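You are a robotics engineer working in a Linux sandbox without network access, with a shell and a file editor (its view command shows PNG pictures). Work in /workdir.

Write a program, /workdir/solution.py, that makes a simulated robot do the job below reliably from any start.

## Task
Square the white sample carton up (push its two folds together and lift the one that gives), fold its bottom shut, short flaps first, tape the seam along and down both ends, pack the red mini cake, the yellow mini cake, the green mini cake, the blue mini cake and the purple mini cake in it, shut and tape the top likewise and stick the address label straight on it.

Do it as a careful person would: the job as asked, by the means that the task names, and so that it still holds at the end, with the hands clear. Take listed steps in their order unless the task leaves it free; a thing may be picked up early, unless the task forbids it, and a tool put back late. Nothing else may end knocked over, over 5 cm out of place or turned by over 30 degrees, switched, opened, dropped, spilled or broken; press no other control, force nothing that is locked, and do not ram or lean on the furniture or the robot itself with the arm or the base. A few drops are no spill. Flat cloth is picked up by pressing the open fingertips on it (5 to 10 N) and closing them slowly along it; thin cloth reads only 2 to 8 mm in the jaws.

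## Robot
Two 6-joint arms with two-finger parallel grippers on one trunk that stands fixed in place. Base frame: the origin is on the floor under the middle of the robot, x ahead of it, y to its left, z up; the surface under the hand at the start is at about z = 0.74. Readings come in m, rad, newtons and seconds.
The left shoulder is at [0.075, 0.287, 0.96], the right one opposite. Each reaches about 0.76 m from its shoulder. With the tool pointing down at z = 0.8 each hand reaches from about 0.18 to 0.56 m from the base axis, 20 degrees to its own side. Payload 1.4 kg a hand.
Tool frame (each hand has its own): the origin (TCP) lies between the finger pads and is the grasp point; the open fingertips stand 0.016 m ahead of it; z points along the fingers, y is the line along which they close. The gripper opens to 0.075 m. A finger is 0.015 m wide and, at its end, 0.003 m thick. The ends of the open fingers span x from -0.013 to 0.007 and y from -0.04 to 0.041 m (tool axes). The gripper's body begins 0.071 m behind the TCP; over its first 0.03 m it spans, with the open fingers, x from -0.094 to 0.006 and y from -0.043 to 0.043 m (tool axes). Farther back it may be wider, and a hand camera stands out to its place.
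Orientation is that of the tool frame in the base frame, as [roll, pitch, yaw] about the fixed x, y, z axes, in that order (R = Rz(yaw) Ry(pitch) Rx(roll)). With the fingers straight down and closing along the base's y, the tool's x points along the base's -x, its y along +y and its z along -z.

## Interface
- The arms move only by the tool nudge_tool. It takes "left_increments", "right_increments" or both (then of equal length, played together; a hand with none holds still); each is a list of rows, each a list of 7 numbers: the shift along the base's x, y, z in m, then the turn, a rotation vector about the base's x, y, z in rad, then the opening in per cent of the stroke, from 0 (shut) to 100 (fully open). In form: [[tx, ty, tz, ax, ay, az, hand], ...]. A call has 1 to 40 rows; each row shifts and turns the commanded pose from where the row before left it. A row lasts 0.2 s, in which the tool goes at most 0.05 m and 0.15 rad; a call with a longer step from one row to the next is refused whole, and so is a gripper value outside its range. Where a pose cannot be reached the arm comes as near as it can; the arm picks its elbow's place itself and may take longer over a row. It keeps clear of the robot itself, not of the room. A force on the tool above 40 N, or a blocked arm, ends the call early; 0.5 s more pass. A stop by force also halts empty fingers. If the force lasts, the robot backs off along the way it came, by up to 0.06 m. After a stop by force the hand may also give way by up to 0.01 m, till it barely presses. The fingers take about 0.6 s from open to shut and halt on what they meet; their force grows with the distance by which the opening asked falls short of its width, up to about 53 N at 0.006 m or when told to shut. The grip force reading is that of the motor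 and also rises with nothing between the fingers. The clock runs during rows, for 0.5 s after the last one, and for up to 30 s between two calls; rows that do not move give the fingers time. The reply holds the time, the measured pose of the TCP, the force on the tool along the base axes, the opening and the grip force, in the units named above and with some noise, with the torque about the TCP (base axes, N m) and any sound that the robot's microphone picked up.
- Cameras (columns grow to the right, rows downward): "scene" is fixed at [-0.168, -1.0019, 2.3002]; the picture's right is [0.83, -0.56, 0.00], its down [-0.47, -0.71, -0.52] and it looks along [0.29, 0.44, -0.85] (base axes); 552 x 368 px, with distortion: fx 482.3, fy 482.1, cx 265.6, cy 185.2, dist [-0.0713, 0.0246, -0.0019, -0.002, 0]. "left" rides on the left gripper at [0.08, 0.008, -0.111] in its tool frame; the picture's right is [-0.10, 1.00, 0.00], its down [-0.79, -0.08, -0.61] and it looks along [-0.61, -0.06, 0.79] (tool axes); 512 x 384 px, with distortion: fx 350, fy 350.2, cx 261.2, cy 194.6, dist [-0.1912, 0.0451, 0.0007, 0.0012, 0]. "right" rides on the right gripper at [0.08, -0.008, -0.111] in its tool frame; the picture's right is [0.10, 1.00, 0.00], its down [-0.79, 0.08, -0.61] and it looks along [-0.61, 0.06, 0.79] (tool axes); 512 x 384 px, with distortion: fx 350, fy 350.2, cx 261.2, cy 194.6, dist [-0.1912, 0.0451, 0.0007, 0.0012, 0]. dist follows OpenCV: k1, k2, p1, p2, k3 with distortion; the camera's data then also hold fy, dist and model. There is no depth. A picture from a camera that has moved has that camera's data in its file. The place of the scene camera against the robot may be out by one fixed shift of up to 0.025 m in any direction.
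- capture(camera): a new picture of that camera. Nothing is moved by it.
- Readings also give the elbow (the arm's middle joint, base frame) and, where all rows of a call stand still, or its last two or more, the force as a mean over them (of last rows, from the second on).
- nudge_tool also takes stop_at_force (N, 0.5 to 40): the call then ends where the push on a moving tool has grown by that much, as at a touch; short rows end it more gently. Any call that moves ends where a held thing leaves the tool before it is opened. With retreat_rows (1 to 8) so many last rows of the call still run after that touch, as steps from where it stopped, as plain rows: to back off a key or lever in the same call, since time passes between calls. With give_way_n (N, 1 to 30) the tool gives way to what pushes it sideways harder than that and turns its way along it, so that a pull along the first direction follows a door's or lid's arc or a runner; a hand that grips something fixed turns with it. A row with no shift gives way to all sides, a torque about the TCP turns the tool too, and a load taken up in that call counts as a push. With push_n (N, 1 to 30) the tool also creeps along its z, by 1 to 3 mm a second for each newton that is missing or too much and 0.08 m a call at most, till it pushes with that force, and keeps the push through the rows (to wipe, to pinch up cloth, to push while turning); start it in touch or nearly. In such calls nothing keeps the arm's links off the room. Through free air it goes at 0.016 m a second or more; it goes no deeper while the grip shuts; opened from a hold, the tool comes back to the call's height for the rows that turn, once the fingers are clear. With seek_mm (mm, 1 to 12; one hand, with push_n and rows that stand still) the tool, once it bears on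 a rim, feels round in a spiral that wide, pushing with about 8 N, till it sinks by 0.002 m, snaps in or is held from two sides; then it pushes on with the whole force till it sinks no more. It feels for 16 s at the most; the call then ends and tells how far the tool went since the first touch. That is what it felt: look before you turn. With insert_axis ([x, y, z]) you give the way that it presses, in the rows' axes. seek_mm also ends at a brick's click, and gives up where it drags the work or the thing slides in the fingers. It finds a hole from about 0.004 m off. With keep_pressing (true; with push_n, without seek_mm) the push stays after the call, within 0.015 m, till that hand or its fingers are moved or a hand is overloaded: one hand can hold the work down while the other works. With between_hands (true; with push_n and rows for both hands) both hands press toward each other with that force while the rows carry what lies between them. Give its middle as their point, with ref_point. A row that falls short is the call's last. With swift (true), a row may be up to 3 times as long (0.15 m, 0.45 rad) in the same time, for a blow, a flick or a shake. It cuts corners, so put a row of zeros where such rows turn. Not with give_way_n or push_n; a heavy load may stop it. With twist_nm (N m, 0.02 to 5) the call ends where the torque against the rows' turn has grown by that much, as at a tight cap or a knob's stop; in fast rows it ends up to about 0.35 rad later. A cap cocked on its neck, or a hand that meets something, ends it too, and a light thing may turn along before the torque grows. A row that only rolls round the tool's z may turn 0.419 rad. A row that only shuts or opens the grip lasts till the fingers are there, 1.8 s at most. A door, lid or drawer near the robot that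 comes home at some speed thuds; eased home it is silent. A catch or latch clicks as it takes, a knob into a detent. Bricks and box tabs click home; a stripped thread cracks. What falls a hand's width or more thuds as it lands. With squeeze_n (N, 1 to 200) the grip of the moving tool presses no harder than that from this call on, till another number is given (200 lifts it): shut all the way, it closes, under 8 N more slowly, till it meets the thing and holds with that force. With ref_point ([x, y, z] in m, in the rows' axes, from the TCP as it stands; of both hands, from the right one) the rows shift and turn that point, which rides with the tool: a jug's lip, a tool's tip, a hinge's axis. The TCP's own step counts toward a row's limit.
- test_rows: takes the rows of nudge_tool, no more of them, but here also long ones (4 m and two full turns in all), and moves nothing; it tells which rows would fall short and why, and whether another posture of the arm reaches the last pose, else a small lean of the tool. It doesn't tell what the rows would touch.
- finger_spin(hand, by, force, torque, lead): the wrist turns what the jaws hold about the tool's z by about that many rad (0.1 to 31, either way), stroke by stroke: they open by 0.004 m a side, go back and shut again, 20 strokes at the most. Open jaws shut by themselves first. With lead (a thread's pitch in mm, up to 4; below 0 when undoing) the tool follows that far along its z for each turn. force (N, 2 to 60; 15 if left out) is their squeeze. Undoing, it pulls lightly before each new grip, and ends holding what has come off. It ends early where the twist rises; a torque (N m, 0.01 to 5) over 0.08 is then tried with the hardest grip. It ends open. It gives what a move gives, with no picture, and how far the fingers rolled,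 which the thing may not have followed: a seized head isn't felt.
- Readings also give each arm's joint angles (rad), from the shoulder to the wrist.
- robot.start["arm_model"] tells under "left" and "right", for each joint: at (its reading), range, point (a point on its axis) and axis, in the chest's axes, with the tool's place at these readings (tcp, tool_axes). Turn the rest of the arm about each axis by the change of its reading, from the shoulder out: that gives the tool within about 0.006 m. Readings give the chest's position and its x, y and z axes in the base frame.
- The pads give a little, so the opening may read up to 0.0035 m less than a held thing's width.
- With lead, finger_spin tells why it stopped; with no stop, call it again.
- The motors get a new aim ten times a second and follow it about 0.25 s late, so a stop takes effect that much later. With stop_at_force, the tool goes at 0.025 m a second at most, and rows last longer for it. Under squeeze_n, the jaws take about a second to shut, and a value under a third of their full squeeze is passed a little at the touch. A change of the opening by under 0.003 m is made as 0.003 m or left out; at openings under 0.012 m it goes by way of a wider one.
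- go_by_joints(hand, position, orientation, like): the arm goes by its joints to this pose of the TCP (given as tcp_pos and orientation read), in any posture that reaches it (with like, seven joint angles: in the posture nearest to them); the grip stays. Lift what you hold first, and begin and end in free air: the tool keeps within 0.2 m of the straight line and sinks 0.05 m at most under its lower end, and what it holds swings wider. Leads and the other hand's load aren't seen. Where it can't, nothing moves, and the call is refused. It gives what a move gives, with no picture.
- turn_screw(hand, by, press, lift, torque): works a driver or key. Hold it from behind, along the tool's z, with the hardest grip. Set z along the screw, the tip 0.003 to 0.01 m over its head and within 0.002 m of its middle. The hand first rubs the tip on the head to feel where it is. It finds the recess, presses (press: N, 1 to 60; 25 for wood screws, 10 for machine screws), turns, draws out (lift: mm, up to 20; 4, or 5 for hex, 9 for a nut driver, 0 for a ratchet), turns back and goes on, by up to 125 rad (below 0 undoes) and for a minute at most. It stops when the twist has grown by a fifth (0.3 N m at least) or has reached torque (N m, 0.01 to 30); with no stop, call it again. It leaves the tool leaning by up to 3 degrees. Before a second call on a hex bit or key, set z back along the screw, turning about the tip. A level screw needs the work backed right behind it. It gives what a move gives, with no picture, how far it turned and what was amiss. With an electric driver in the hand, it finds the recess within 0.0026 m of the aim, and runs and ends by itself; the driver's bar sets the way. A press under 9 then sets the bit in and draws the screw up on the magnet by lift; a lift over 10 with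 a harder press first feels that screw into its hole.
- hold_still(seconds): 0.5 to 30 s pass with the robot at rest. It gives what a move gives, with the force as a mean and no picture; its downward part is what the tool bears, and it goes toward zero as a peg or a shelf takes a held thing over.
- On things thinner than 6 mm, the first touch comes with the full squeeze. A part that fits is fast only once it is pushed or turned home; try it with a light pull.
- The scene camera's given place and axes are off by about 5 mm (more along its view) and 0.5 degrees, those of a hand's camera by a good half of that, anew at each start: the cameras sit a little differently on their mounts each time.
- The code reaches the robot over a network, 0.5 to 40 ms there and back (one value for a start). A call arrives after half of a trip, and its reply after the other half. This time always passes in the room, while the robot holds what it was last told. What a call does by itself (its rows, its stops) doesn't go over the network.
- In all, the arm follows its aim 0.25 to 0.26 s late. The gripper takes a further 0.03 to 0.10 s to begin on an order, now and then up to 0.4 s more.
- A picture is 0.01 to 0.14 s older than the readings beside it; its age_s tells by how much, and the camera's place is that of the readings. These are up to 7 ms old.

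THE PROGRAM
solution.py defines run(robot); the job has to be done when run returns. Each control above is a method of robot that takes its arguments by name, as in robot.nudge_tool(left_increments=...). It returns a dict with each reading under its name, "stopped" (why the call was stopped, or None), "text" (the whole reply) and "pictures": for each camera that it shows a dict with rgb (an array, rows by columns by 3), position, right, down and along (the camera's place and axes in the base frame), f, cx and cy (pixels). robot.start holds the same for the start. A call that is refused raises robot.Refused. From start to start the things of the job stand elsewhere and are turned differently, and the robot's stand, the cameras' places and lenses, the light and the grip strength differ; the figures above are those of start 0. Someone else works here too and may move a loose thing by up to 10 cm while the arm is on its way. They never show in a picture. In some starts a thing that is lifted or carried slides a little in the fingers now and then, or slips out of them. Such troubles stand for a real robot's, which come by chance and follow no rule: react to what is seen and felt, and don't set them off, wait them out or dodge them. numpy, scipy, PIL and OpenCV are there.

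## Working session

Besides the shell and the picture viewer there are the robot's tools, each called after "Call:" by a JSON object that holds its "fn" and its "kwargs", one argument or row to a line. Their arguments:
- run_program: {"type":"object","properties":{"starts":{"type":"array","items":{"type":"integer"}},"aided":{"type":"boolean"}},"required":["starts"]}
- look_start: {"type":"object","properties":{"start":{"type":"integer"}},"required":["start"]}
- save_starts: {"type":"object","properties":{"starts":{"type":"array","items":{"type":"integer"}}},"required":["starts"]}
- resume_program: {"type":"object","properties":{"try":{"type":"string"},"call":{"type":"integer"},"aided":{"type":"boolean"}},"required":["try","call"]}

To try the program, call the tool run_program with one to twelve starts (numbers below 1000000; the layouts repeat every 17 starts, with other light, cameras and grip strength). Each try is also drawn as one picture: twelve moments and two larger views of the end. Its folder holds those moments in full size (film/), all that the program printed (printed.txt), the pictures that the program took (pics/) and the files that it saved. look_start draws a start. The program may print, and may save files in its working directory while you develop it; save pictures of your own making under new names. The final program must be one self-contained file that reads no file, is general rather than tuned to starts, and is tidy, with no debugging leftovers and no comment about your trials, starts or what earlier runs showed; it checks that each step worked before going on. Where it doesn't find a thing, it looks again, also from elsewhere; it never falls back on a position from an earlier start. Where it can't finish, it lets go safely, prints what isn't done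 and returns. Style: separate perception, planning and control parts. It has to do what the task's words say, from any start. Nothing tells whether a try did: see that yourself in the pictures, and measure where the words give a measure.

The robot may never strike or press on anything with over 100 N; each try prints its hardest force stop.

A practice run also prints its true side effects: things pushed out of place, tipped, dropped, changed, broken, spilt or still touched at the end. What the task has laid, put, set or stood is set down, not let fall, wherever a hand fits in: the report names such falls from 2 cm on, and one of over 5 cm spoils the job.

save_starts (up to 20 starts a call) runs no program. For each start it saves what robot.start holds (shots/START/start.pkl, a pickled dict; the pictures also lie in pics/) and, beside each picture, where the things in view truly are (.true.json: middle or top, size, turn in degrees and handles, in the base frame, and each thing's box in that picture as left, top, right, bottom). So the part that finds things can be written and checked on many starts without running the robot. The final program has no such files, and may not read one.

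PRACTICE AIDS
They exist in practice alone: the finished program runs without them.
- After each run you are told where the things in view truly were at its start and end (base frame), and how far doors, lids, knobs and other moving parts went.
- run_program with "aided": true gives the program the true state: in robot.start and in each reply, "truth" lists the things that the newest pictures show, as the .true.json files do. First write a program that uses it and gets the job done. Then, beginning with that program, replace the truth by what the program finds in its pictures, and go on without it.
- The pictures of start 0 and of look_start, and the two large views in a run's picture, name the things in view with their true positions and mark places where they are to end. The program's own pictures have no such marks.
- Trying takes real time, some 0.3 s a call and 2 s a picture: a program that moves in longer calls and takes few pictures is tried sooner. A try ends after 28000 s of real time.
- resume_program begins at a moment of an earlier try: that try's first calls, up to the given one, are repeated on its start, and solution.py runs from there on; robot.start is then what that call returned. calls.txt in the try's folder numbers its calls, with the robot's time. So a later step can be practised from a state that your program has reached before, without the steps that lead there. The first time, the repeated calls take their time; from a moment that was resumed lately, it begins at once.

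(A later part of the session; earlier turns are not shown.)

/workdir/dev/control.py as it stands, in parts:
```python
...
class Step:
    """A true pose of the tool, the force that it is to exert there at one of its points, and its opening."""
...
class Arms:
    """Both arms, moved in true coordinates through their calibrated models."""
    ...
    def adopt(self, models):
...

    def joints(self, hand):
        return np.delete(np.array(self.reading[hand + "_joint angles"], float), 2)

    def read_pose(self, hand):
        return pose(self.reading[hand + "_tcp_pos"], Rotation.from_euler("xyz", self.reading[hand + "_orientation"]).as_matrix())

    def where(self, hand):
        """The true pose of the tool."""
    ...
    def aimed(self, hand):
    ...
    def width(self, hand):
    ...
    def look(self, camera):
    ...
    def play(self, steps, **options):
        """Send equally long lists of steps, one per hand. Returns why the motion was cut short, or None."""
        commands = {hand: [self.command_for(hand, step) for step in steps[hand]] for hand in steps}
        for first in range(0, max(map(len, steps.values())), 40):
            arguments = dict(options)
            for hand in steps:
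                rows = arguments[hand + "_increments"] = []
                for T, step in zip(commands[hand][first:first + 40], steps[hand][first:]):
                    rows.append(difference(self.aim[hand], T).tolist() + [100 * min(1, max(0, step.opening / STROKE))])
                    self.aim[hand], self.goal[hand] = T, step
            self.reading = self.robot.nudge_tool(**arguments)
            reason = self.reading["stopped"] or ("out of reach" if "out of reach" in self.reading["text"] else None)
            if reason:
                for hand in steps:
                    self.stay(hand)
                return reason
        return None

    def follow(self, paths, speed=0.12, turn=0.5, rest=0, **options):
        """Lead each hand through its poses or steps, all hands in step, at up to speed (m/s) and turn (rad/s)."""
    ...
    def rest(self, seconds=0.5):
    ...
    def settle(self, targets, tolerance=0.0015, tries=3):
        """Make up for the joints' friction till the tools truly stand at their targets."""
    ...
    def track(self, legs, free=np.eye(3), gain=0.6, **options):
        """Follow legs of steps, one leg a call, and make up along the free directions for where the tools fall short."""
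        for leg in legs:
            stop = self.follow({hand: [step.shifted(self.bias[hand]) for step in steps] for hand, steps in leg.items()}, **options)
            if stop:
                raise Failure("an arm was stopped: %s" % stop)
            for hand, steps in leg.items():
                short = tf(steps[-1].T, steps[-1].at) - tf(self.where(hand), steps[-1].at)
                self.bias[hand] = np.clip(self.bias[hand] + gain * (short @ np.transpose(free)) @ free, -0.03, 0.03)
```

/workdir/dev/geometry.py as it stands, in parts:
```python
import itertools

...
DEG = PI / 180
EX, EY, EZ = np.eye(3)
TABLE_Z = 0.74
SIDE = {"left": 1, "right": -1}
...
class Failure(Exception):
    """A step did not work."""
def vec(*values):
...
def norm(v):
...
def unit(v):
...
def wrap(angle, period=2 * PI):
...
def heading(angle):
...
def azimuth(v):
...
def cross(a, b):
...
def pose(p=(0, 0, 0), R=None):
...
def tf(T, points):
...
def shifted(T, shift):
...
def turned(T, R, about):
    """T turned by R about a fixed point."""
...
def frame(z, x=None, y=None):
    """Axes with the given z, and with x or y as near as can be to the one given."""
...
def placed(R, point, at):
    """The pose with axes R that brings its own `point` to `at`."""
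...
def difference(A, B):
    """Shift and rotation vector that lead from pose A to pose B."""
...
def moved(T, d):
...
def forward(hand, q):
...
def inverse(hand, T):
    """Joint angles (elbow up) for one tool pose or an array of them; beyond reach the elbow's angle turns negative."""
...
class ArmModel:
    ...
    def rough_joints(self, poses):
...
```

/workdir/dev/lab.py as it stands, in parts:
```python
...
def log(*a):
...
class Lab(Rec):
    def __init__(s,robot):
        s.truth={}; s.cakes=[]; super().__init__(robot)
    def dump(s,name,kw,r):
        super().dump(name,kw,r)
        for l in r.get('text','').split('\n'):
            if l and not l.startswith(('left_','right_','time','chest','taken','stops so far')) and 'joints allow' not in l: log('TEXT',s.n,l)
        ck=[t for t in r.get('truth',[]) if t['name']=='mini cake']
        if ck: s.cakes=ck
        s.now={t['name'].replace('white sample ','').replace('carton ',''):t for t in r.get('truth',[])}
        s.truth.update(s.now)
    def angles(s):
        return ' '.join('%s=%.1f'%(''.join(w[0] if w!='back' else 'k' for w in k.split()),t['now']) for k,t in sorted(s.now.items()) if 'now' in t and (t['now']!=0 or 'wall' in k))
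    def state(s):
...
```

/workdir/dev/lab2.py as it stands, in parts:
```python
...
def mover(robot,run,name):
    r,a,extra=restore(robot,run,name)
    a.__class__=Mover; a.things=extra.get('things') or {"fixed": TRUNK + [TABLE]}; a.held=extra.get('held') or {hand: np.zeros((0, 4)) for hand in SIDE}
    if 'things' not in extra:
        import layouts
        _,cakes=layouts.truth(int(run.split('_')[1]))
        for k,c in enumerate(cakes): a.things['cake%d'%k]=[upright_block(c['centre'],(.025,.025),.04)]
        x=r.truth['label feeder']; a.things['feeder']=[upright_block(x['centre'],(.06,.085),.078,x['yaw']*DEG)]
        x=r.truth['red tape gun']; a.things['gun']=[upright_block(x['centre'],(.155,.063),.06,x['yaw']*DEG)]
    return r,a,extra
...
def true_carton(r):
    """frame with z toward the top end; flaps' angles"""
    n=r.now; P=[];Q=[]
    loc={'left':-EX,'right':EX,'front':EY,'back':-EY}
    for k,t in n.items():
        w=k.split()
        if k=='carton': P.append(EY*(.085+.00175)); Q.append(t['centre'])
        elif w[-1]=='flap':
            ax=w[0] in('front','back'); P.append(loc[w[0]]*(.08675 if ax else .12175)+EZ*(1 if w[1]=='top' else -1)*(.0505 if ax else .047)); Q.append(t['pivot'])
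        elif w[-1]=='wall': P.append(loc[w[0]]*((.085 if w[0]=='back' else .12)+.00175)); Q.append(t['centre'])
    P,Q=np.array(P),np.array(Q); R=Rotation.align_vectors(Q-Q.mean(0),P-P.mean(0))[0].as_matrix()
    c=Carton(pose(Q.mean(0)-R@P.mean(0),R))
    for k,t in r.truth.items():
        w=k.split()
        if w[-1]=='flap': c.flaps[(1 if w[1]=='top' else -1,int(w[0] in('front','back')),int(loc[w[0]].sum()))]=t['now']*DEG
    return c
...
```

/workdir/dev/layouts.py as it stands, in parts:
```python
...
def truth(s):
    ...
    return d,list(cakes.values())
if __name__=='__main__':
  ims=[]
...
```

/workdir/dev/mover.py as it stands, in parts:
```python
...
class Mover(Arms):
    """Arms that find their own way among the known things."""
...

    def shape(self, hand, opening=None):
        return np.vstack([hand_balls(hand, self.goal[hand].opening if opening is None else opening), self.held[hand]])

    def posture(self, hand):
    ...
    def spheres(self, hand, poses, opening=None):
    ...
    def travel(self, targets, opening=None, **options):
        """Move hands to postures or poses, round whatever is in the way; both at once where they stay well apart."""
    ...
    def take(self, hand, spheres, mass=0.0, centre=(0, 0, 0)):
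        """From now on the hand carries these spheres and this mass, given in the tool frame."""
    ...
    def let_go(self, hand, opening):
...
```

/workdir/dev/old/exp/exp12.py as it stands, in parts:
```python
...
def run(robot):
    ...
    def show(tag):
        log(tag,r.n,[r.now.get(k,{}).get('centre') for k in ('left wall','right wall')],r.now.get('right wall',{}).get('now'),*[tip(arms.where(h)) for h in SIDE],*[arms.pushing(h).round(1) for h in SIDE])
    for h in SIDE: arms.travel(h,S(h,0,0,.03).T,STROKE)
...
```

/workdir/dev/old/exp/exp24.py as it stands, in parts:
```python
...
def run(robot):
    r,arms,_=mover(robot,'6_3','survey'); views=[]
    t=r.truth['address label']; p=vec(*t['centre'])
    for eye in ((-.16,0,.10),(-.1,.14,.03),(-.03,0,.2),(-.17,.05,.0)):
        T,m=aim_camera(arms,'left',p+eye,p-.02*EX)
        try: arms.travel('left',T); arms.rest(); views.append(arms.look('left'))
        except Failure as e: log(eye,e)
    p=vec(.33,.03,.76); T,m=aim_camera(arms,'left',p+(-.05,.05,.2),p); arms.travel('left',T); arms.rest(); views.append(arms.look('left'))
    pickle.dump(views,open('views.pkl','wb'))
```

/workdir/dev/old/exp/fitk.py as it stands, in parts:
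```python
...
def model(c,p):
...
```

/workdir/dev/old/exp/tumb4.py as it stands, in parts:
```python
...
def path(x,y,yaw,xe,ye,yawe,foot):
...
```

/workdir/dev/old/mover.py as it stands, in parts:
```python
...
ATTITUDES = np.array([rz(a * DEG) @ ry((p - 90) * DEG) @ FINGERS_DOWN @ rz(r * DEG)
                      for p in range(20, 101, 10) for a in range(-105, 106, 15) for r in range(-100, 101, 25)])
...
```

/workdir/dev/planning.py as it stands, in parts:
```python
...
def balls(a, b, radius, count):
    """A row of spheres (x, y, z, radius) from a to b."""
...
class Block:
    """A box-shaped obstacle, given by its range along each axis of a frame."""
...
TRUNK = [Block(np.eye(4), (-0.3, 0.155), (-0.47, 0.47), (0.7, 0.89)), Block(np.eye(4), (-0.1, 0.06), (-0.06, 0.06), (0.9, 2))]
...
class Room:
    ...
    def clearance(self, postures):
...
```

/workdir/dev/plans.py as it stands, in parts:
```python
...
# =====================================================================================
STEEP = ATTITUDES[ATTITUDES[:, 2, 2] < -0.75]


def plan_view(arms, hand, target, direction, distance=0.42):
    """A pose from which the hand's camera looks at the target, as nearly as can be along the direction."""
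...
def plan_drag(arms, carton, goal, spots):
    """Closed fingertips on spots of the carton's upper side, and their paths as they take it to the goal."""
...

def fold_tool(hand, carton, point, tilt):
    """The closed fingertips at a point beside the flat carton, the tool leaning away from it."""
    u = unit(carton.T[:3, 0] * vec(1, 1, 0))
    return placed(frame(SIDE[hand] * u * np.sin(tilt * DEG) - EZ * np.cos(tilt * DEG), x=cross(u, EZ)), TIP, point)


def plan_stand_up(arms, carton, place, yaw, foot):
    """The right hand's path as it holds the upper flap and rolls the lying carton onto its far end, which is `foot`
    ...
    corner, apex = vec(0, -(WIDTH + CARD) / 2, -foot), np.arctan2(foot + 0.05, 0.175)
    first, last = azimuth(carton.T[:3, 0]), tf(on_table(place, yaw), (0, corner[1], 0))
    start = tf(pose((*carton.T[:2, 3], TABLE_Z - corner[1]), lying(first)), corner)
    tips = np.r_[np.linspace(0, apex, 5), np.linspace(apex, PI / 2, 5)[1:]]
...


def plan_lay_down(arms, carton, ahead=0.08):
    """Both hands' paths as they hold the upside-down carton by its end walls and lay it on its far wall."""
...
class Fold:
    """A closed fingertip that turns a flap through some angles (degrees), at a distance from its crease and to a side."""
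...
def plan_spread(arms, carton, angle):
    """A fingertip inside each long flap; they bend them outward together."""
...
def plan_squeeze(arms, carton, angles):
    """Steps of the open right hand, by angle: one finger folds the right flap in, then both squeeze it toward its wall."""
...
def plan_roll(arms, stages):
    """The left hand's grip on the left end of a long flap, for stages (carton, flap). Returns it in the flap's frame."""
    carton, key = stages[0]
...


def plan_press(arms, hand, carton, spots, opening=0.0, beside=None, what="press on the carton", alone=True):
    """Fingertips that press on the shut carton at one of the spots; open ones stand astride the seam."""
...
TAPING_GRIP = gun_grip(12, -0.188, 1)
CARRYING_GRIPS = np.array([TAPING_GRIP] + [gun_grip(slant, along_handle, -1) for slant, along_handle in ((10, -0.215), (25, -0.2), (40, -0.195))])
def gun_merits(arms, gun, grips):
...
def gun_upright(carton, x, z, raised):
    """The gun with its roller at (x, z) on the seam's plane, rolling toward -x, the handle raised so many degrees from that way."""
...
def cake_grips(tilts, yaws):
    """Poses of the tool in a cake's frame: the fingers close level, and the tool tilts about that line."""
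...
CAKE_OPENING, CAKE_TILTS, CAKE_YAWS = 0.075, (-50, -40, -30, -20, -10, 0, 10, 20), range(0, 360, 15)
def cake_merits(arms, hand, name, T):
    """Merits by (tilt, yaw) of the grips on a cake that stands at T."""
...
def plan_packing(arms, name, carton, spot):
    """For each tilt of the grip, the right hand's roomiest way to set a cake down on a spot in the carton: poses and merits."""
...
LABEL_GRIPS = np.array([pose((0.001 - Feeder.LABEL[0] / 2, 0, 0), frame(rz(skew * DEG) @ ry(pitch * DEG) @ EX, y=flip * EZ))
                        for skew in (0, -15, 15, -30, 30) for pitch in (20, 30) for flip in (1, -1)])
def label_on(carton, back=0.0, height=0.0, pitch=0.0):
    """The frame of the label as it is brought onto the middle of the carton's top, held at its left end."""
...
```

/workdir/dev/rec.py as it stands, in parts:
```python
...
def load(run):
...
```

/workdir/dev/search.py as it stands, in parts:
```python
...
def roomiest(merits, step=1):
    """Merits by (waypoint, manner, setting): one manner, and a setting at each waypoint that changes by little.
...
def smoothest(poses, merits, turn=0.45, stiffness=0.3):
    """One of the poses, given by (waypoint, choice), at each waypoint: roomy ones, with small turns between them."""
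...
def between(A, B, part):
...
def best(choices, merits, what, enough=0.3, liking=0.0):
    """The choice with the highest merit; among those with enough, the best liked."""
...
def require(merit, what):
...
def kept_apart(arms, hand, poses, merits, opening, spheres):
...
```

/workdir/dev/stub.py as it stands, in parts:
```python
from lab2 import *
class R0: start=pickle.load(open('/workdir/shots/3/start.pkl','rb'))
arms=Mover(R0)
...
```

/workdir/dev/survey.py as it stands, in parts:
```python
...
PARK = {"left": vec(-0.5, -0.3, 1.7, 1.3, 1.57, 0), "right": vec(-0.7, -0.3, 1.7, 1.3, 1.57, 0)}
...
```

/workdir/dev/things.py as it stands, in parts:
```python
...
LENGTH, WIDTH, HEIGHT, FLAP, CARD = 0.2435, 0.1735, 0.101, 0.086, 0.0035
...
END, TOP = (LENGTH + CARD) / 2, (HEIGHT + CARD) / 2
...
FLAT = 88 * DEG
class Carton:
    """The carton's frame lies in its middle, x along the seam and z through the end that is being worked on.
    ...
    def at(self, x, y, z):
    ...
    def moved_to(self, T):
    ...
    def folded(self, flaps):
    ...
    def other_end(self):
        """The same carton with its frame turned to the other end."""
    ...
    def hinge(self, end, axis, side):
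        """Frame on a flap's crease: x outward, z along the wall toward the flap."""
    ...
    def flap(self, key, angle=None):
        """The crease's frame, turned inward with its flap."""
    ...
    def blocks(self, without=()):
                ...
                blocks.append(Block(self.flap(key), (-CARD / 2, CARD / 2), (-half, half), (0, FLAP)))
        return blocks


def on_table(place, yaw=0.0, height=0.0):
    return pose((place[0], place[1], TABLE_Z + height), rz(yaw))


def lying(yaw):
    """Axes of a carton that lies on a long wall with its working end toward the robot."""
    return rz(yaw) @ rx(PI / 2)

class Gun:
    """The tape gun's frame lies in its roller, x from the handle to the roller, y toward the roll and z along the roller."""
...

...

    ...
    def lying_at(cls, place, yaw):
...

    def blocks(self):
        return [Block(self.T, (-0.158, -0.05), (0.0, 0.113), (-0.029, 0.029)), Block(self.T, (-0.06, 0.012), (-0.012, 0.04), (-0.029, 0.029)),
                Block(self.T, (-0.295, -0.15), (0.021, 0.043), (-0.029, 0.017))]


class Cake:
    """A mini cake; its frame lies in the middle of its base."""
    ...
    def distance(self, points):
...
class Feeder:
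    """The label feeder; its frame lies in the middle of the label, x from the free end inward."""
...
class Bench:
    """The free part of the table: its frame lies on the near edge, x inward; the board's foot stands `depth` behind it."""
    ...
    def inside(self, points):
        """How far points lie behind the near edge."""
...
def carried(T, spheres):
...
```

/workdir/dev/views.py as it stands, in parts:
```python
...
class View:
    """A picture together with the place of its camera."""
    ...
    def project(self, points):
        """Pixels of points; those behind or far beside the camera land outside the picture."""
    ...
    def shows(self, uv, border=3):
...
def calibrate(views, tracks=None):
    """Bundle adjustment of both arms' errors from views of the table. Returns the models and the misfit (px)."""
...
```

```bash
cd /workdir/dev
rm NOTES_tmp
python - <<'E'
import re
s=open('things.py').read()
s=s.replace('''        return blocks


def on_table''','''        return blocks

    def points(self):
        """Points on the outlines of the walls and flaps."""
        outline = np.array([(0, y, z) for y in np.linspace(-1, 1, 7) for z in (-1, 0, 1)])
        return np.concatenate([tf(block.T, outline * block.half) for block in self.blocks()])


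def on_table''')
s=s.replace('''class Gun:''','''def lying_carton(place, yaw, shear, flaps=None):
    """A carton on its long wall, the middle of that wall at the place."""
    middle = vec(np.sin(shear) * WIDTH / 2, CARD / 2 + max(0.003, np.cos(shear) * WIDTH / 2), 0)
    return Carton(pose((place[0], place[1], TABLE_Z), lying(yaw)) @ pose(middle), flaps, shear)


def footing(carton):
    """Place and yaw of the wall on which a carton lies."""
    return carton.at(-np.sin(carton.shear) * WIDTH / 2, 0, 0)[:2], azimuth(carton.T[:3, 0])


class Gun:''')
s=s.replace('''    def blocks(self):
        return [Block(self.T, (-0.158''','''    def points(self):
        return tf(self.T, [(x, y, z) for z in (-0.025, 0.025) for x, y in (
            (0.012, 0), (-0.02, 0.04), (-0.06, -0.005), (-0.06, 0.09), (-0.1045, 0.113), (-0.15, 0.095), (-0.15, 0), (-0.22, 0.032), (-0.295, 0.032))])

    def blocks(self):
        return [Block(self.T, (-0.158''')
open('things.py','w').write(s)

s=open('plans.py').read()
a=s.index('def fold_tool'); b=s.index('def plan_stand_up')
s=s[:a]+'''def clearance(arms, points, names):
    """The least distance between points and the named things."""
    return min(block.distance(points).min() for name in names for block in arms.things[name].blocks())


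def fold_tool(hand, flat, along_wall, height):
    """A closed fingertip on the middle line of the flat carton, measured from the middle of its lower long wall."""
    place, yaw = footing(flat)
    u, tilt = heading(yaw), {"left": 32, "right": 25}[hand] * DEG
    return placed(frame(SIDE[hand] * u * np.sin(tilt) - EZ * np.cos(tilt), x=cross(u, EZ)), TIP, tf(on_table(place, yaw), (along_wall, 0, height)))


def on_arc(flat, angle):
    """The right hand on the carton's right fold when the short walls stand at this angle (degrees)."""
    return fold_tool("right", flat, LENGTH / 2 + 0.169 * np.cos(angle * DEG), 0.002 + 0.169 * np.sin(angle * DEG))


def squaring_poses(flat):
    return {"left": np.array([fold_tool("left", flat, *spot) for spot in ((-0.137, 0.004), (-0.12, 0.004), (-0.16, 0.05), (-0.22, 0.12))]),
            "right": np.array([fold_tool("right", flat, 0.31, 0.007)] + [on_arc(flat, angle) for angle in (20, 60, 100, 138)])}


def squaring_sweep(flat):
    return np.concatenate([lying_carton(*footing(flat), shear * DEG).points() for shear in (88, 0, -48)])


def standing_site(arms, yaw):
    """The pose on the table at which the standing carton is best worked on."""
    sites = [on_table((x, y), yaw) for x in np.arange(0.41, 0.5, 0.01) for y in np.arange(-0.29, -0.235, 0.01)]
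    merits = []
    for site in sites:
        points = Carton(site @ pose(TOP * EZ)).points()
        merits.append(10 * min(clearance(arms, points, ("feeder", "bench")), arms.things["bench"].inside(points).min() + 0.035))
    return best(sites, merits, "stand the carton", 0.25, [-norm(site[:2, 3] - (0.43, -0.24)) for site in sites])


def plan_squaring_site(arms, flat):
    """The flat carton at the nearest place where it can be squared and then stood up."""
    here, movable = footing(flat), [name for name in arms.things if name not in ("feeder", "bench", "fixed")]
    sites = [here] + [(vec(x, y), yaw * DEG) for x in np.arange(0.35, 0.5, 0.02) for y in np.arange(-0.25, -0.16, 0.02) for yaw in (-100, -90, -80)]
    sites.sort(key=lambda site: norm(site[0] - here[0]) + 0.2 * abs(site[1] - here[1]))
    stand, found = standing_site(arms, WORKING_YAW), (-9, flat)
    with arms.ignoring(movable):
        for place, yaw in sites:
            there = lying_carton(place, yaw, FLAT)
            merit = 10 * min(clearance(arms, squaring_sweep(there), ("feeder", "bench")), arms.things["bench"].inside(np.r_[place, 0]) - 0.08)
            for hand, poses in squaring_poses(there).items():
                if merit > found[0]:
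                    merit = min(merit, arms.merits(hand, poses, 0, ("fixed",), TRUNK).min())
            if merit > found[0]:
                merit = min(merit, plan_stand_up(arms, lying_carton(place, yaw, 0), stand, HEIGHT / 2 + FLAP)[2] + 0.05)
            if merit > found[0]:
                found = (merit, there)
            if merit > 0.12:
                break
    require(found[0], "square the carton")
    return found[1]


'''+s[b:]
s=s.replace('def plan_stand_up(arms, carton, place, yaw, foot):','def plan_stand_up(arms, carton, site, foot):')
s=s.replace("first, last = azimuth(carton.T[:3, 0]), tf(on_table(place, yaw), (0, corner[1], 0))","first, yaw, last = azimuth(carton.T[:3, 0]), azimuth(site[:3, 0]), tf(site, (0, corner[1], 0))")
s=s.replace("STEEP = ATTITUDES[ATTITUDES[:, 2, 2] < -0.75]","STEEP = ATTITUDES[ATTITUDES[:, 2, 2] < -0.75]\nWORKING_YAW, TAPING_YAW, TURNING_YAW = -85 * DEG, -60 * DEG, -102 * DEG")
open('plans.py','w').write(s)

s=open('mover.py').read()
s=s.replace('''    def shape(self''','''    @contextlib.contextmanager
    def ignoring(self, names):
        """Plan as if these things were gone."""
        known = self.things
        self.things = {name: thing for name, thing in known.items() if name not in names}
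        try:
            yield
        finally:
            self.things = known

    def shape(self''')
open('mover.py','w').write(s)
s=open('geometry.py').read()
s=s.replace('import itertools','import contextlib\nimport itertools')
open('geometry.py','w').write(s)
E
python - <<'E'
# rough layouts for dry runs: gun pose and table edge from the scene pictures
import sys; sys.path.insert(0,'/workdir/dev')
from layouts import *
ims=[]
for s in range(17):
    st=pickle.load(open(f'/workdir/shots/{s}/start.pkl','rb')); v=View(st['pictures']['scene'])
    print(s,v.eye.round(2),v.rgb.shape, st['pictures']['left']['rgb'].shape, round(st['pictures']['scene']['f']), round(st['pictures']['left']['f']))
E
```

```text
0 [-0.17 -1.    2.3 ] (368, 552, 3) (384, 512, 3) 482 350
1 [ 0.23 -0.47  1.71] (368, 552, 3) (384, 512, 3) 436 350
2 [ 0.2  -0.64  1.54] (368, 552, 3) (384, 512, 3) 409 350
3 [ 0.11 -0.83  1.4 ] (368, 552, 3) (384, 512, 3) 429 350
4 [ 0.15 -1.15  1.66] (368, 552, 3) (384, 512, 3) 482 350
5 [0.44 0.59 1.64] (368, 552, 3) (384, 512, 3) 482 350
6 [-0.66 -1.64  1.95] (368, 552, 3) (384, 512, 3) 482 350
7 [ 0.25 -0.77  1.46] (368, 552, 3) (384, 512, 3) 377 350
8 [0.03 0.53 2.  ] (368, 552, 3) (384, 512, 3) 434 350
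9 [-0.04 -1.23  1.56] (368, 552, 3) (384, 512, 3) 482 350
10 [ 0.04 -1.13  1.64] (368, 552, 3) (384, 512, 3) 482 350
11 [0.39 0.54 1.7 ] (368, 552, 3) (384, 512, 3) 431 350
12 [-0.4  -0.94  1.56] (368, 552, 3) (384, 512, 3) 482 350
13 [ 0.37 -0.63  1.63] (368, 552, 3) (384, 512, 3) 377 350
14 [ 0.43 -0.57  1.62] (368, 552, 3) (384, 512, 3) 361 350
15 [ 0.25 -0.8   1.42] (368, 552, 3) (384, 512, 3) 389 350
16 [ 0.31 -1.17  1.64] (368, 552, 3) (384, 512, 3) 482 350
```

```bash
cd /workdir/dev; cat >> plans.py <<'E'


def plan_gun_move(arms, gun, places, liking, taping=False):
    """A grip on the gun and one of the places (guns) to put it; for taping, one where the taping grip fits."""
    others = [name for name in arms.things if name not in ("gun", "fixed")]
    first, found = gun_merits(arms, gun, CARRYING_GRIPS), (-9, None, None)
    for k in np.argsort(-np.asarray(liking)):
        place = places[k]
        merit = 10 * min(clearance(arms, place.points(), others), arms.things["bench"].inside(tf(place.T, Gun.CENTRE)) - 0.07)
        if merit > found[0]:
            merits = gun_merits(arms, place, CARRYING_GRIPS)
            both = np.minimum(first, merits)
            merit = min(merit, both.max(), merits[0] if taping else 9)
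            if merit > found[0]:
                found = (merit, CARRYING_GRIPS[both.argmax()], place)
        if found[0] > 0.08:
            break
    require(found[0], "move the tape gun")
    return found[1:]


def gun_places(yaws):
    return [Gun.lying_at((x, y), yaw * DEG) for x in np.arange(0.36, 0.53, 0.02) for y in np.arange(-0.72, -0.55, 0.02) for yaw in yaws]


def gun_shift(a, b):
    """How far apart two places of the gun are, with turns counted in."""
    return norm(tf(a.T, Gun.MIDDLE) - tf(b.T, Gun.MIDDLE)) + 0.1 * norm(difference(a.T, b.T)[3:])


WALL_RUN, TOP_RUN = END + Gun.ROLLER, TOP + Gun.ROLLER
TAPE_PATH = [
    # roller x, z; least and most raise of the handle; force along x, z
    (WALL_RUN + 0.035, TOP - 0.055, 115, 135, 0, 0),
    (WALL_RUN + 0.005, TOP - 0.055, 115, 135, 0, 0),
    (WALL_RUN, TOP - 0.055, 115, 135, -4.5, 0),
    (WALL_RUN, TOP - 0.03, 115, 135, -4.5, 1),
    (WALL_RUN, TOP - 0.003, 110, 130, -4, 1),
    (WALL_RUN - 0.002, TOP_RUN + 0.001, 105, 120, -2, 1),
    (END - 0.004, TOP_RUN + 0.003, 95, 110, -1, -1),
    (END - 0.016, TOP_RUN, 85, 100, -1, -7),
    (END - 0.05, TOP_RUN, 80, 100, -1, -9),
    (0.03, TOP_RUN, 80, 100, -1, -11),
    (-0.02, TOP_RUN, 70, 95, -1, -11),
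    (-0.065, TOP_RUN, 60, 90, -1, -10),
    (-0.1, TOP_RUN, 50, 75, -1, -6),
    (-END + 0.003, TOP_RUN, 35, 50, -0.5, -3),
    (-WALL_RUN + 0.002, TOP_RUN - 0.003, 30, 40, 0.5, -1.5),
    (-WALL_RUN, TOP - 0.008, 25, 35, 2.5, -0.7),
    (-WALL_RUN, TOP - 0.035, 25, 30, 3.5, -0.7),
    (-WALL_RUN, TOP - 0.065, 25, 30, 3.5, -0.7)]
HAND_OVER = 9


def plan_taping(arms, carton, grip):
    """The raise of the gun's handle (degrees) at each point of the tape's path, and the least merit."""
    raises = np.arange(25, 140, 5)
    merits = []
    for x, z, least, most, _, _ in TAPE_PATH:
        row = arms.merits("right", [gun_upright(carton, x, z, raised) @ grip for raised in raises], 0.022, ("carton", "gun"), ends=0)
        merits.append([np.where((raises >= least) & (raises <= most), np.minimum(row, 0.25) - 0.0005 * np.abs(raises - (least + most) / 2), -1)])
    _, chosen, merit = roomiest(np.array(merits), 6)
    return raises[chosen], merit
E
cat > finders.py <<'E'
from plans import *
COLOURS = ("red", "yellow", "green", "blue", "purple")
E
cat > job.py <<'E'
from finders import *


# =====================================================================================
# Control: the steps of the job
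# =====================================================================================
NONE = np.zeros((0, 4))
LONG_FLAPS, SHORT_FLAPS = (NEAR_FLAP, FAR_FLAP), (LEFT_FLAP, RIGHT_FLAP)
CAKE_SPOTS = ((-0.085, 0.042), (-0.085, -0.042), (-0.035, 0), (0.015, 0.042), (0.015, -0.042))
SIGHT = {"left": unit(vec(0.25, -0.6, -0.75)), "right": unit(vec(0.4, 0.3, -0.85))}


def raised(T, height):
    return shifted(T, height * EZ)


def drawn_back(T, distance):
    return T @ pose((0, 0, -distance))


def confirm(condition, otherwise):
    if not condition:
        raise Failure(otherwise)


class Job:
    def __init__(self, robot):
        self.arms = Mover(robot)
        self.things = self.arms.things
        self.gun_home = self.gun_grip = self.gun_rest = None

    @property
    def carton(self):
        return self.things["carton"]

    # ---- looking -------------------------------------------------------------------
    def pictures(self, cameras):
        self.arms.rest()
        return [self.arms.look(camera) for camera in cameras]

    def view_from(self, hands, target, distance=0.42):
        poses = {hand: plan_view(self.arms, hand, target, SIGHT[hand], distance) for hand in hands}
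        try:
            self.arms.travel(poses, STROKE)
        except Failure:
            for hand in hands:
                self.arms.travel({hand: plan_view(self.arms, hand, target, SIGHT[hand], distance)}, STROKE)

    def see_carton(self, expected=None, hands=tuple(SIDE)):
        """Measure the carton anew; the given hands are free to move for a good view."""
        self.things["carton"] = expected = expected or self.carton
        self.view_from(hands, expected.T[:3, 3])
        self.things["carton"] = find_carton(self.pictures(("scene", *SIDE)), expected, self.arms)
        return self.carton

    def survey(self):
        views = survey(self.arms)
        self.arms.adopt(calibrate(views)[0])
        self.things.update(find_things(views, self.arms.look("scene")))

    # ---- small motions -------------------------------------------------------------
    def move(self, paths, **options):
        stop = self.arms.follow(paths, **options)
        confirm(not stop, "an arm was stopped: %s" % stop)

    def go(self, hand, *path, **options):
        self.move({hand: path}, **options)

    def arrive(self, hand, T, **options):
        self.go(hand, T, **options)
        self.arms.settle({hand: T})

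    def pinch(self, hand, what):
        self.go(hand, Step(self.arms.aimed(hand), opening=0.012), Step(self.arms.aimed(hand), opening=0), rest=4)
        confirm(0.0012 < self.arms.width(hand) < 0.009, "the %s hand has missed %s" % (hand, what))

    # ---- loose things --------------------------------------------------------------
    def pick_cake(self, hand, name, tilt):
        """Take a cake with the given tilt of the tool; returns the tool's pose in the cake's frame."""
        arms, grips = self.arms, cake_grips([CAKE_TILTS[tilt]], CAKE_YAWS)
        for _ in range(3):
            expected = self.things[name]
            swing = np.abs(arms.model[hand].rough_joints(expected.T @ grips) - arms.posture(hand)).max(1)
            grip = best(grips, cake_merits(arms, hand, name, expected.T)[tilt], "take the %s cake" % name, 0.15, -0.005 * swing)
            arms.travel({hand: raised(expected.T @ grip, 0.06)}, CAKE_OPENING)
            cake = self.things[name] = find_cake(self.pictures([hand]), name, expected)
            if norm(cake.T[:3, 3] - expected.T[:3, 3]) < 0.012:
                break
        self.go(hand, raised(cake.T @ grip, 0.04), raised(cake.T @ grip, 0.002), speed=0.08)
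        arms.settle({hand: cake.T @ grip})
        arms.grip(hand, 0, 8, squeeze_n=3)
        confirm(0.044 < arms.width(hand) < 0.06, "the %s cake is not in the hand" % name)
        grip = inv(cake.T) @ arms.where(hand)
        arms.take(hand, carried(inv(grip), Cake.BALLS))
        del self.things[name]
        self.go(hand, raised(arms.aimed(hand), 0.07), speed=0.1)
        return grip

    def set_cake_down(self, hand, T, rise, opening):
        arms = self.arms
        arms.travel({hand: raised(T, rise)})
        self.arrive(hand, raised(T, min(rise, 0.08) - 0.02), speed=0.1)
        offset = arms.aimed(hand)[:3, 3] - raised(T, min(rise, 0.08) - 0.02)[:3, 3]
        self.go(hand, shifted(T, offset * vec(1, 1, 0) + 0.003 * EZ), speed=0.06)
        arms.settle({hand: T}, tries=1)
        arms.let_go(hand, opening)
        self.go(hand, raised(arms.aimed(hand), rise), speed=0.1)
        arms.grip(hand, opening, 1, squeeze_n=200)

    def move_cake(self, name, zone, hands, to_right=False):
        """Carry a cake to a free spot clear of the zone's points; with to_right, one that the right hand reaches."""
        arms, cake = self.arms, self.things[name]
        others = [other for other in self.things if other not in (name, "fixed")]
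        spots = [on_table((x, y)) for x in np.arange(0.22, 0.62, 0.025) for y in np.arange(-0.1, 0.34, 0.025)]
        spots = [T for T in spots if self.things["bench"].inside(T[:3, 3]) > 0.05 and Cake(T).distance(zone).min() > 0.02
                 and clearance(arms, raised(T, 0.02)[None, :3, 3], others) > Cake.RADIUS + 0.022]
        spots.sort(key=lambda T: norm(T[:2, 3] - (0.33, -0.1)) + 0.3 * norm(T[:3, 3] - cake.T[:3, 3]))
        taking, found = {hand: cake_merits(arms, hand, name, cake.T).max(1) for hand in hands}, (-9,)
        for T in spots:
            for hand in hands:
                setting = cake_merits(arms, hand, name, T)
                merits = np.minimum(np.minimum(taking[hand], setting.max(1)), 0.15) - 0.0002 * np.abs(CAKE_TILTS)
                merit = min(merits.max(), cake_merits(arms, "right", name, T)[2:].max() if to_right else 9)
                if merit > found[0]:
                    found = (merit, hand, merits.argmax(), T, setting[merits.argmax()].argmax())
            if found[0] > 0.08:
                break
        require(found[0], "move the %s cake" % name)
        _, hand, tilt, T, yaw = found
        arms.travel({OTHER[hand]: PARK[OTHER[hand]]})
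        self.pick_cake(hand, name, tilt)
        self.set_cake_down(hand, T @ cake_grips([CAKE_TILTS[tilt]], CAKE_YAWS)[yaw], 0.07, CAKE_OPENING)
        self.things[name] = Cake(T)

    def take_gun(self, grip, lift):
        arms = self.arms
        for _ in range(3):
            expected = self.things["gun"]
            self.view_from(["right"], tf(expected.T, Gun.MIDDLE), 0.36)
            gun = self.things["gun"] = find_gun(self.pictures(["right"]), expected)
            if gun_shift(gun, expected) < 0.03:
                break
        require(gun_merits(arms, gun, grip[None])[0], "take the tape gun")
        arms.travel({"right": raised(gun.T @ grip, 0.06)}, 0.05)
        self.arrive("right", gun.T @ grip, speed=0.08)
        arms.grip("right", 0, 5, squeeze_n=200)
        confirm(0.017 < arms.width("right") < 0.027, "the tape gun is not in the hand")
        self.gun_home, self.gun_rest, self.gun_grip = self.gun_home or gun, gun, grip
        arms.take("right", carried(inv(grip), Gun.BALLS), Gun.MASS, tf(inv(grip), Gun.CENTRE))
        del self.things["gun"]
        self.go("right", raised(gun.T @ grip, lift), speed=0.05)

    def put_gun_down(self, place):
        arms, T = self.arms, place.T @ self.gun_grip
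        self.go("right", raised(T, 0.015), speed=0.08, turn=0.4)
        self.go("right", Step(T, -2 * EZ, inv(self.gun_grip)[:3, 3] / 2), speed=0.04)
        self.things["gun"], self.gun_grip = place, None
        arms.let_go("right", 0.05)
        self.go("right", raised(T, 0.06))

    def move_gun(self, places, liking, taping=False):
        grip, place = plan_gun_move(self.arms, self.things["gun"], places, liking, taping)
        self.take_gun(grip, 0.03)
        self.arms.travel({"right": raised(place.T @ grip, 0.03)}, speed=0.1, turn=0.4)
        self.put_gun_down(place)

    def stage_gun(self):
        """Lay the gun so that the hand can take it for taping."""
        if gun_merits(self.arms, self.things["gun"], TAPING_GRIP[None])[0] < 0.03:
            places = gun_places((22, 28, 34, 40))
            self.move_gun(places, [-gun_shift(place, self.gun_home or self.things["gun"]) for place in places], True)

    def return_gun(self):
        if self.gun_home and gun_shift(self.things["gun"], self.gun_home) > 0.02:
            self.move_gun([self.gun_home], [0])

    # ---- the carton's place and shape ----------------------------------------------
    def drag(self, goal, spots, force):
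        """Slide the carton to a pose with fingertips that press on it."""
        arms, carton = self.arms, self.carton
        paths, merit = plan_drag(arms, carton, goal, spots)
        if merit < 0:
            paths, merit = plan_drag(arms, carton, between(carton.T, goal, 0.6), {"right": np.mean(list(spots.values()), 0)})
        require(merit, "drag the carton")
        arms.travel({hand: raised(path[0], 0.04) for hand, path in paths.items()}, 0)
        self.move({hand: [raised(path[0], 0.004), Step(path[0], -force * EZ)] for hand, path in paths.items()}, speed=0.06)
        pulls = {hand: 0.3 * force * unit(tf(path[-1], TIP) - tf(path[0], TIP) + 1e-9) - force * EZ for hand, path in paths.items()}
        arms.track([{hand: [Step(path[k], pulls[hand])] for hand, path in paths.items()} for k in (1, 2, 3)], np.eye(3)[:2], speed=0.06)
        ends = {hand: arms.where(hand) for hand in paths}
        self.move({hand: [T, raised(T, 0.04)] for hand, T in ends.items()}, speed=0.1)
        self.see_carton(carton.moved_to(goal if len(paths) == 2 else between(carton.T, goal, 0.6)))

    def make_room(self):
        """Bring the flat carton to where it can be squared, and the loose things out of its way."""
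        arms = self.arms
        for _ in range(4):
            flat = self.carton
            there = plan_squaring_site(arms, flat)
            way = [flat.moved_to(between(flat.T, there.T, part)).points() for part in (0.33, 0.66)]
            hands = [arms.spheres(hand, poses, 0) for hand, poses in squaring_poses(there).items()]
            hands = [centres.reshape(-1, 3) - np.tile(radii, len(centres))[:, None] * EZ for centres, radii in hands]
            stands = [Carton(standing_site(arms, yaw) @ pose(TOP * EZ)).points() for yaw in (WORKING_YAW, TAPING_YAW, TURNING_YAW)]
            zone = np.concatenate([squaring_sweep(there)] + way * (gun_shift(there, flat) > 0.001) + hands + stands)
            for name in COLOURS:
                if self.things[name].distance(zone).min() < 0.012:
                    self.move_cake(name, zone, SIDE)
            if clearance(arms, zone, ["gun"]) < 0.012:
                places = [place for place in gun_places((0, 12, 24, 30, 36)) if min(block.distance(zone).min() for block in place.blocks()) > 0.02]
                self.move_gun(places, [0.2 * (gun_merits(arms, place, TAPING_GRIP[None])[0] > 0.06) - gun_shift(place, self.things["gun"])
                                       for place in places])
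            if gun_shift(there, flat) < 0.001:
                return
            self.drag(there.T, {"left": (-0.1, 0.004, 0), "right": (0.08, 0.006, 0)}, 4)
        raise Failure("the flat carton does not come to its place")

    def open_up(self, height):
        """Push the flat carton's folds together, lift the right one and lead it over till the walls lean the other way."""
        arms, flat = self.arms, self.carton
        u = heading(footing(flat)[1])
        down = {"left": fold_tool("left", flat, -0.135, 0), "right": fold_tool("right", flat, 0.309, 0)}
        arms.travel({hand: raised(T, 0.05) for hand, T in down.items()}, 0)
        self.move({hand: [raised(T, 0.008)] for hand, T in down.items()}, speed=0.08)
        arms.settle({hand: raised(T, 0.008) for hand, T in down.items()}, 0.003, 1)
        self.move({hand: [Step(raised(arms.aimed(hand), -0.008), -3 * EZ)] for hand in SIDE}, speed=0.04, rest=1)
        floor = tf(arms.where("right"), TIP)[2] - TABLE_Z
        right = fold_tool("right", flat, 0.301, floor + height)
        self.go("right", raised(down["right"], floor + height))
        arms.settle({"right": right}, 0.0007, 4)
        left, right = fold_tool("left", flat, -0.125, 0), shifted(arms.aimed("right"), -0.009 * u)
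        for force, lift in ((3, 0), (12, 0), (25, 0), (25, 0.007), (25, 0.02)):
            self.move({"left": [Step(left, force * u - 2 * EZ)], "right": [Step(raised(right, lift), -force * u)]}, speed=0.03)
        flat = lying_carton(tf(arms.where("left"), TIP)[:2] * abs(u[:2] @ u[:2]), 0, FLAT) and flat
        slid = (tf(arms.where("left"), TIP) - tf(left, TIP)) @ u - 0.004
        flat, left = flat.moved_to(shifted(flat.T, slid * u)), shifted(left, slid * u)

        def lead(*stages):
            steps = []
            for angle, force in stages:
                T = on_arc(flat, angle)
                push = force * unit(tf(left, TIP) - tf(T, TIP))
                steps.append((Step(left, -push * vec(1, 1, 0) - 2 * EZ), Step(T, push)))
            self.move(dict(zip(SIDE, zip(*steps))), speed=0.05)
            return norm(tf(arms.where("right"), TIP) - tf(on_table(*footing(flat)), (LENGTH / 2, 0, 0)))

        lead((15, 16), (25, 14), (35, 13))
        span = norm(tf(arms.where("right"), TIP) - tf(arms.where("left"), TIP))
        if not 0.375 < span < 0.406:
            if span > 0.39:
                lead((25, 10), (12, 8), (3, 6))
            raise Failure("the carton did not open")
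        confirm(lead((45, 12), (55, 10), (65, 8)) > 0.15, "the fingertip slipped off the fold")
        confirm(lead((80, 6), (95, 6), (105, 6)) > 0.15, "the fingertip slipped off the fold")
        press = unit(-EZ - 0.2 * u)
        self.move({"left": [fold_tool("left", flat, -0.16, 0.04), fold_tool("left", flat, -0.24, 0.12)],
                   "right": [Step(on_arc(flat, 108), 7 * press)]})
        self.go("right", *[Step(on_arc(flat, angle), 9 * press) for angle in (116, 124, 132, 137)], speed=0.05, rest=2)
        self.go("right", *[Step(on_arc(flat, angle), 2 * press) for angle in (125, 112, 100)], raised(on_arc(flat, 88), 0.005),
                raised(on_arc(flat, 88), 0.05), speed=0.06)
        self.see_carton(lying_carton(*footing(flat), 0, flat.flaps))

    def square(self):
        self.make_room()
        self.open_up(0.007)
        confirm(abs(self.carton.shear) < 12 * DEG, "the carton is not square")

    def stand_up(self, foot):
        arms, carton = self.arms, self.carton
        meet, path, merit, standing = plan_stand_up(arms, carton, standing_site(arms, WORKING_YAW), foot)
        require(merit, "stand the carton up")
        arms.travel({"right": drawn_back(meet, 0.065)}, 0.05)
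        self.arrive("right", meet, speed=0.06)
        self.go("right", Step(between(meet, path[0], 0.5), opening=0.02), Step(path[0], opening=0), rest=3, speed=0.05)
        confirm(0.0012 < arms.width("right") < 0.009, "the right hand has missed the flap")
        self.go("right", *[raised(T, -0.004 * (k >= 4)) for k, T in enumerate(path)][1:], speed=0.06, rest=1)
        arms.grip("right", 0.05)
        self.go("right", drawn_back(path[-1], 0.06), speed=0.08)
        self.see_carton(standing.folded({FAR_FLAP: -10 * DEG}))

    def lay_down(self):
        arms = self.arms
        site = standing_site(arms, TURNING_YAW)
        goal = pose((*site[:2, 3], self.carton.T[2, 3]), site[:3, :3])
        for _ in range(3):
            if gun_shift(self.carton, self.carton.moved_to(goal)) > 0.03:
                self.drag(goal, {"left": (-0.07, 0.0, TOP + 0.002), "right": (0.07, 0.0, TOP + 0.002)}, 3)
        paths, merit, lying_down = plan_lay_down(arms, self.carton)
        require(merit, "lay the carton down")
        inward = {hand: side * self.carton.T[:3, 0] for hand, side in SIDE.items()}
        arms.travel({hand: shifted(path[0], -0.035 * inward[hand]) for hand, path in paths.items()}, 0)
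        near = {hand: shifted(path[0], -0.008 * inward[hand]) for hand, path in paths.items()}
        self.move({hand: [T] for hand, T in near.items()}, speed=0.05)
        arms.settle(near, 0.002)
        for hand in SIDE:
            arms.bias[hand] = arms.aimed(hand)[:3, 3] - near[hand][:3, 3]
        arms.track([{hand: [Step(path[k], 5 * inward[hand] + 0.5 * (0 < k < 4) * EZ)] for hand, path in paths.items()} for k in range(5)],
                   self.carton.T[:3, 1:3].T, speed=0.05)
        self.move({hand: [path[-1], shifted(path[-1], -0.035 * inward[hand])] for hand, path in paths.items()}, speed=0.05)
        self.see_carton(lying_down.other_end())

    # ---- flaps ---------------------------------------------------------------------
    def spread(self):
        arms, carton = self.arms, self.carton
        folds = plan_spread(arms, carton, -54)
        inside = max(25, max(carton.flaps[key] for key in LONG_FLAPS) / DEG + 18)
        arms.travel({hand: raised(fold.pose(inside), 0.045) for hand, fold in folds.items()}, 0)
        self.move({hand: fold.steps(inside, 0) + fold.steps(-8, -54, 2.5) for hand, fold in folds.items()}, speed=0.07, rest=1)
        self.move({hand: fold.steps(-50, 0) + [raised(fold.pose(0), 0.045)] for hand, fold in folds.items()}, speed=0.1)
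        self.see_carton(carton.folded({key: -25 * DEG for key in LONG_FLAPS}))

    def fold_short_flaps(self):
        """The right flap is bent so far that it stays shut; the right hand is left holding the other one down."""
        arms, carton = self.arms, self.carton
        angles = (min(-20, min(carton.flaps[key] for key in SHORT_FLAPS) / DEG - 16), 0, 25, 50, 75, 100, 120, 140, 160)
        squeeze, fold = plan_squeeze(arms, carton, angles), Fold(carton, LEFT_FLAP, angles[:6], side=0.035)
        poses, merits = fold.choices(arms, "left", 0.6, also=(RIGHT_FLAP,))
        fold.path, merit = smoothest(poses, [kept_apart(arms, "left", choices, row, 0, arms.spheres("right", [squeeze[angle].T], STROKE))
                                             for choices, row, angle in zip(poses, merits, angles)])
        require(merit, "fold the left flap")
        first = angles[0]
        arms.travel({"left": shifted(fold.pose(first), -0.015 * fold.inward(first) + 0.01 * EZ), "right": raised(squeeze[first].T, 0.05)},
                    {"left": 0, "right": squeeze[first].opening})
        self.move({"left": [fold.pose(first)], "right": [squeeze[first]]}, speed=0.08)
        inward = Fold(carton, RIGHT_FLAP, angles).inward
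        self.move({"left": [Step(fold.pose(angle), 3 * fold.inward(angle)) for angle in angles[1:6]],
                   "right": [Step(squeeze[angle].T, 3 * inward(angle), TIP, squeeze[angle].opening) for angle in angles[1:6]]}, speed=0.06)
        self.go("right", *[Step(squeeze[angle].T, 3 * inward(angle)[2] * EZ, TIP, squeeze[angle].opening) for angle in angles[6:]], speed=0.04, rest=3)
        self.go("right", *[squeeze[angle] for angle in (140, 120, 100, 75)], raised(squeeze[75].T, 0.04), speed=0.08)
        carton = self.see_carton(carton.folded({LEFT_FLAP: 95 * DEG, RIGHT_FLAP: 90 * DEG}), ["right"])
        confirm(carton.flaps[RIGHT_FLAP] > 80 * DEG and carton.flaps[LEFT_FLAP] > 70 * DEG, "the short flaps are not down")
        hold = Fold(carton, LEFT_FLAP, (50, 75, 97), side=-0.035)
        poses, merits = hold.choices(arms, "right", 0.6, alone=False)
        stages = [(carton.folded({NEAR_FLAP: angle}), NEAR_FLAP) for angle in (carton.flaps[NEAR_FLAP], 25 * DEG, 78 * DEG)]
        grip = plan_roll(arms, stages)
        rolling = arms.spheres("left", [c.flap(NEAR_FLAP) @ grip for c, _ in stages], 0.03)
        merits[-1] = np.minimum(kept_apart(arms, "right", poses[-1], merits[-1], 0, rolling),
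                                arms.merits("right", poses[-1], 0, ("carton",), stages[-1][0].blocks()))
        hold.path, merit = smoothest(poses, merits)
        require(merit, "hold the left flap")
        arms.travel({"right": hold.pose(50)}, 0)
        self.go("right", hold.pose(75), Step(hold.pose(97), 3.5 * hold.inward(97)), speed=0.06)
        self.go("left", *fold.steps(95, 55), speed=0.08)
        self.roll(stages, grip)
        self.release_flap(stages[-1][0].flap(NEAR_FLAP, 40 * DEG) @ grip)
        self.go("right", *hold.steps(95, 50), speed=0.08)
        self.see_carton(carton.folded({NEAR_FLAP: 38 * DEG, LEFT_FLAP: 87 * DEG}))

    def roll(self, stages, grip):
        """The left hand takes a long flap and leads it, and the carton with it, through the stages."""
        poses = [carton.flap(key) @ grip for carton, key in stages]
        self.arms.travel({"left": drawn_back(poses[0], 0.05)}, 0.035)
        self.arrive("left", poses[0], speed=0.06)
        self.pinch("left", "a long flap")
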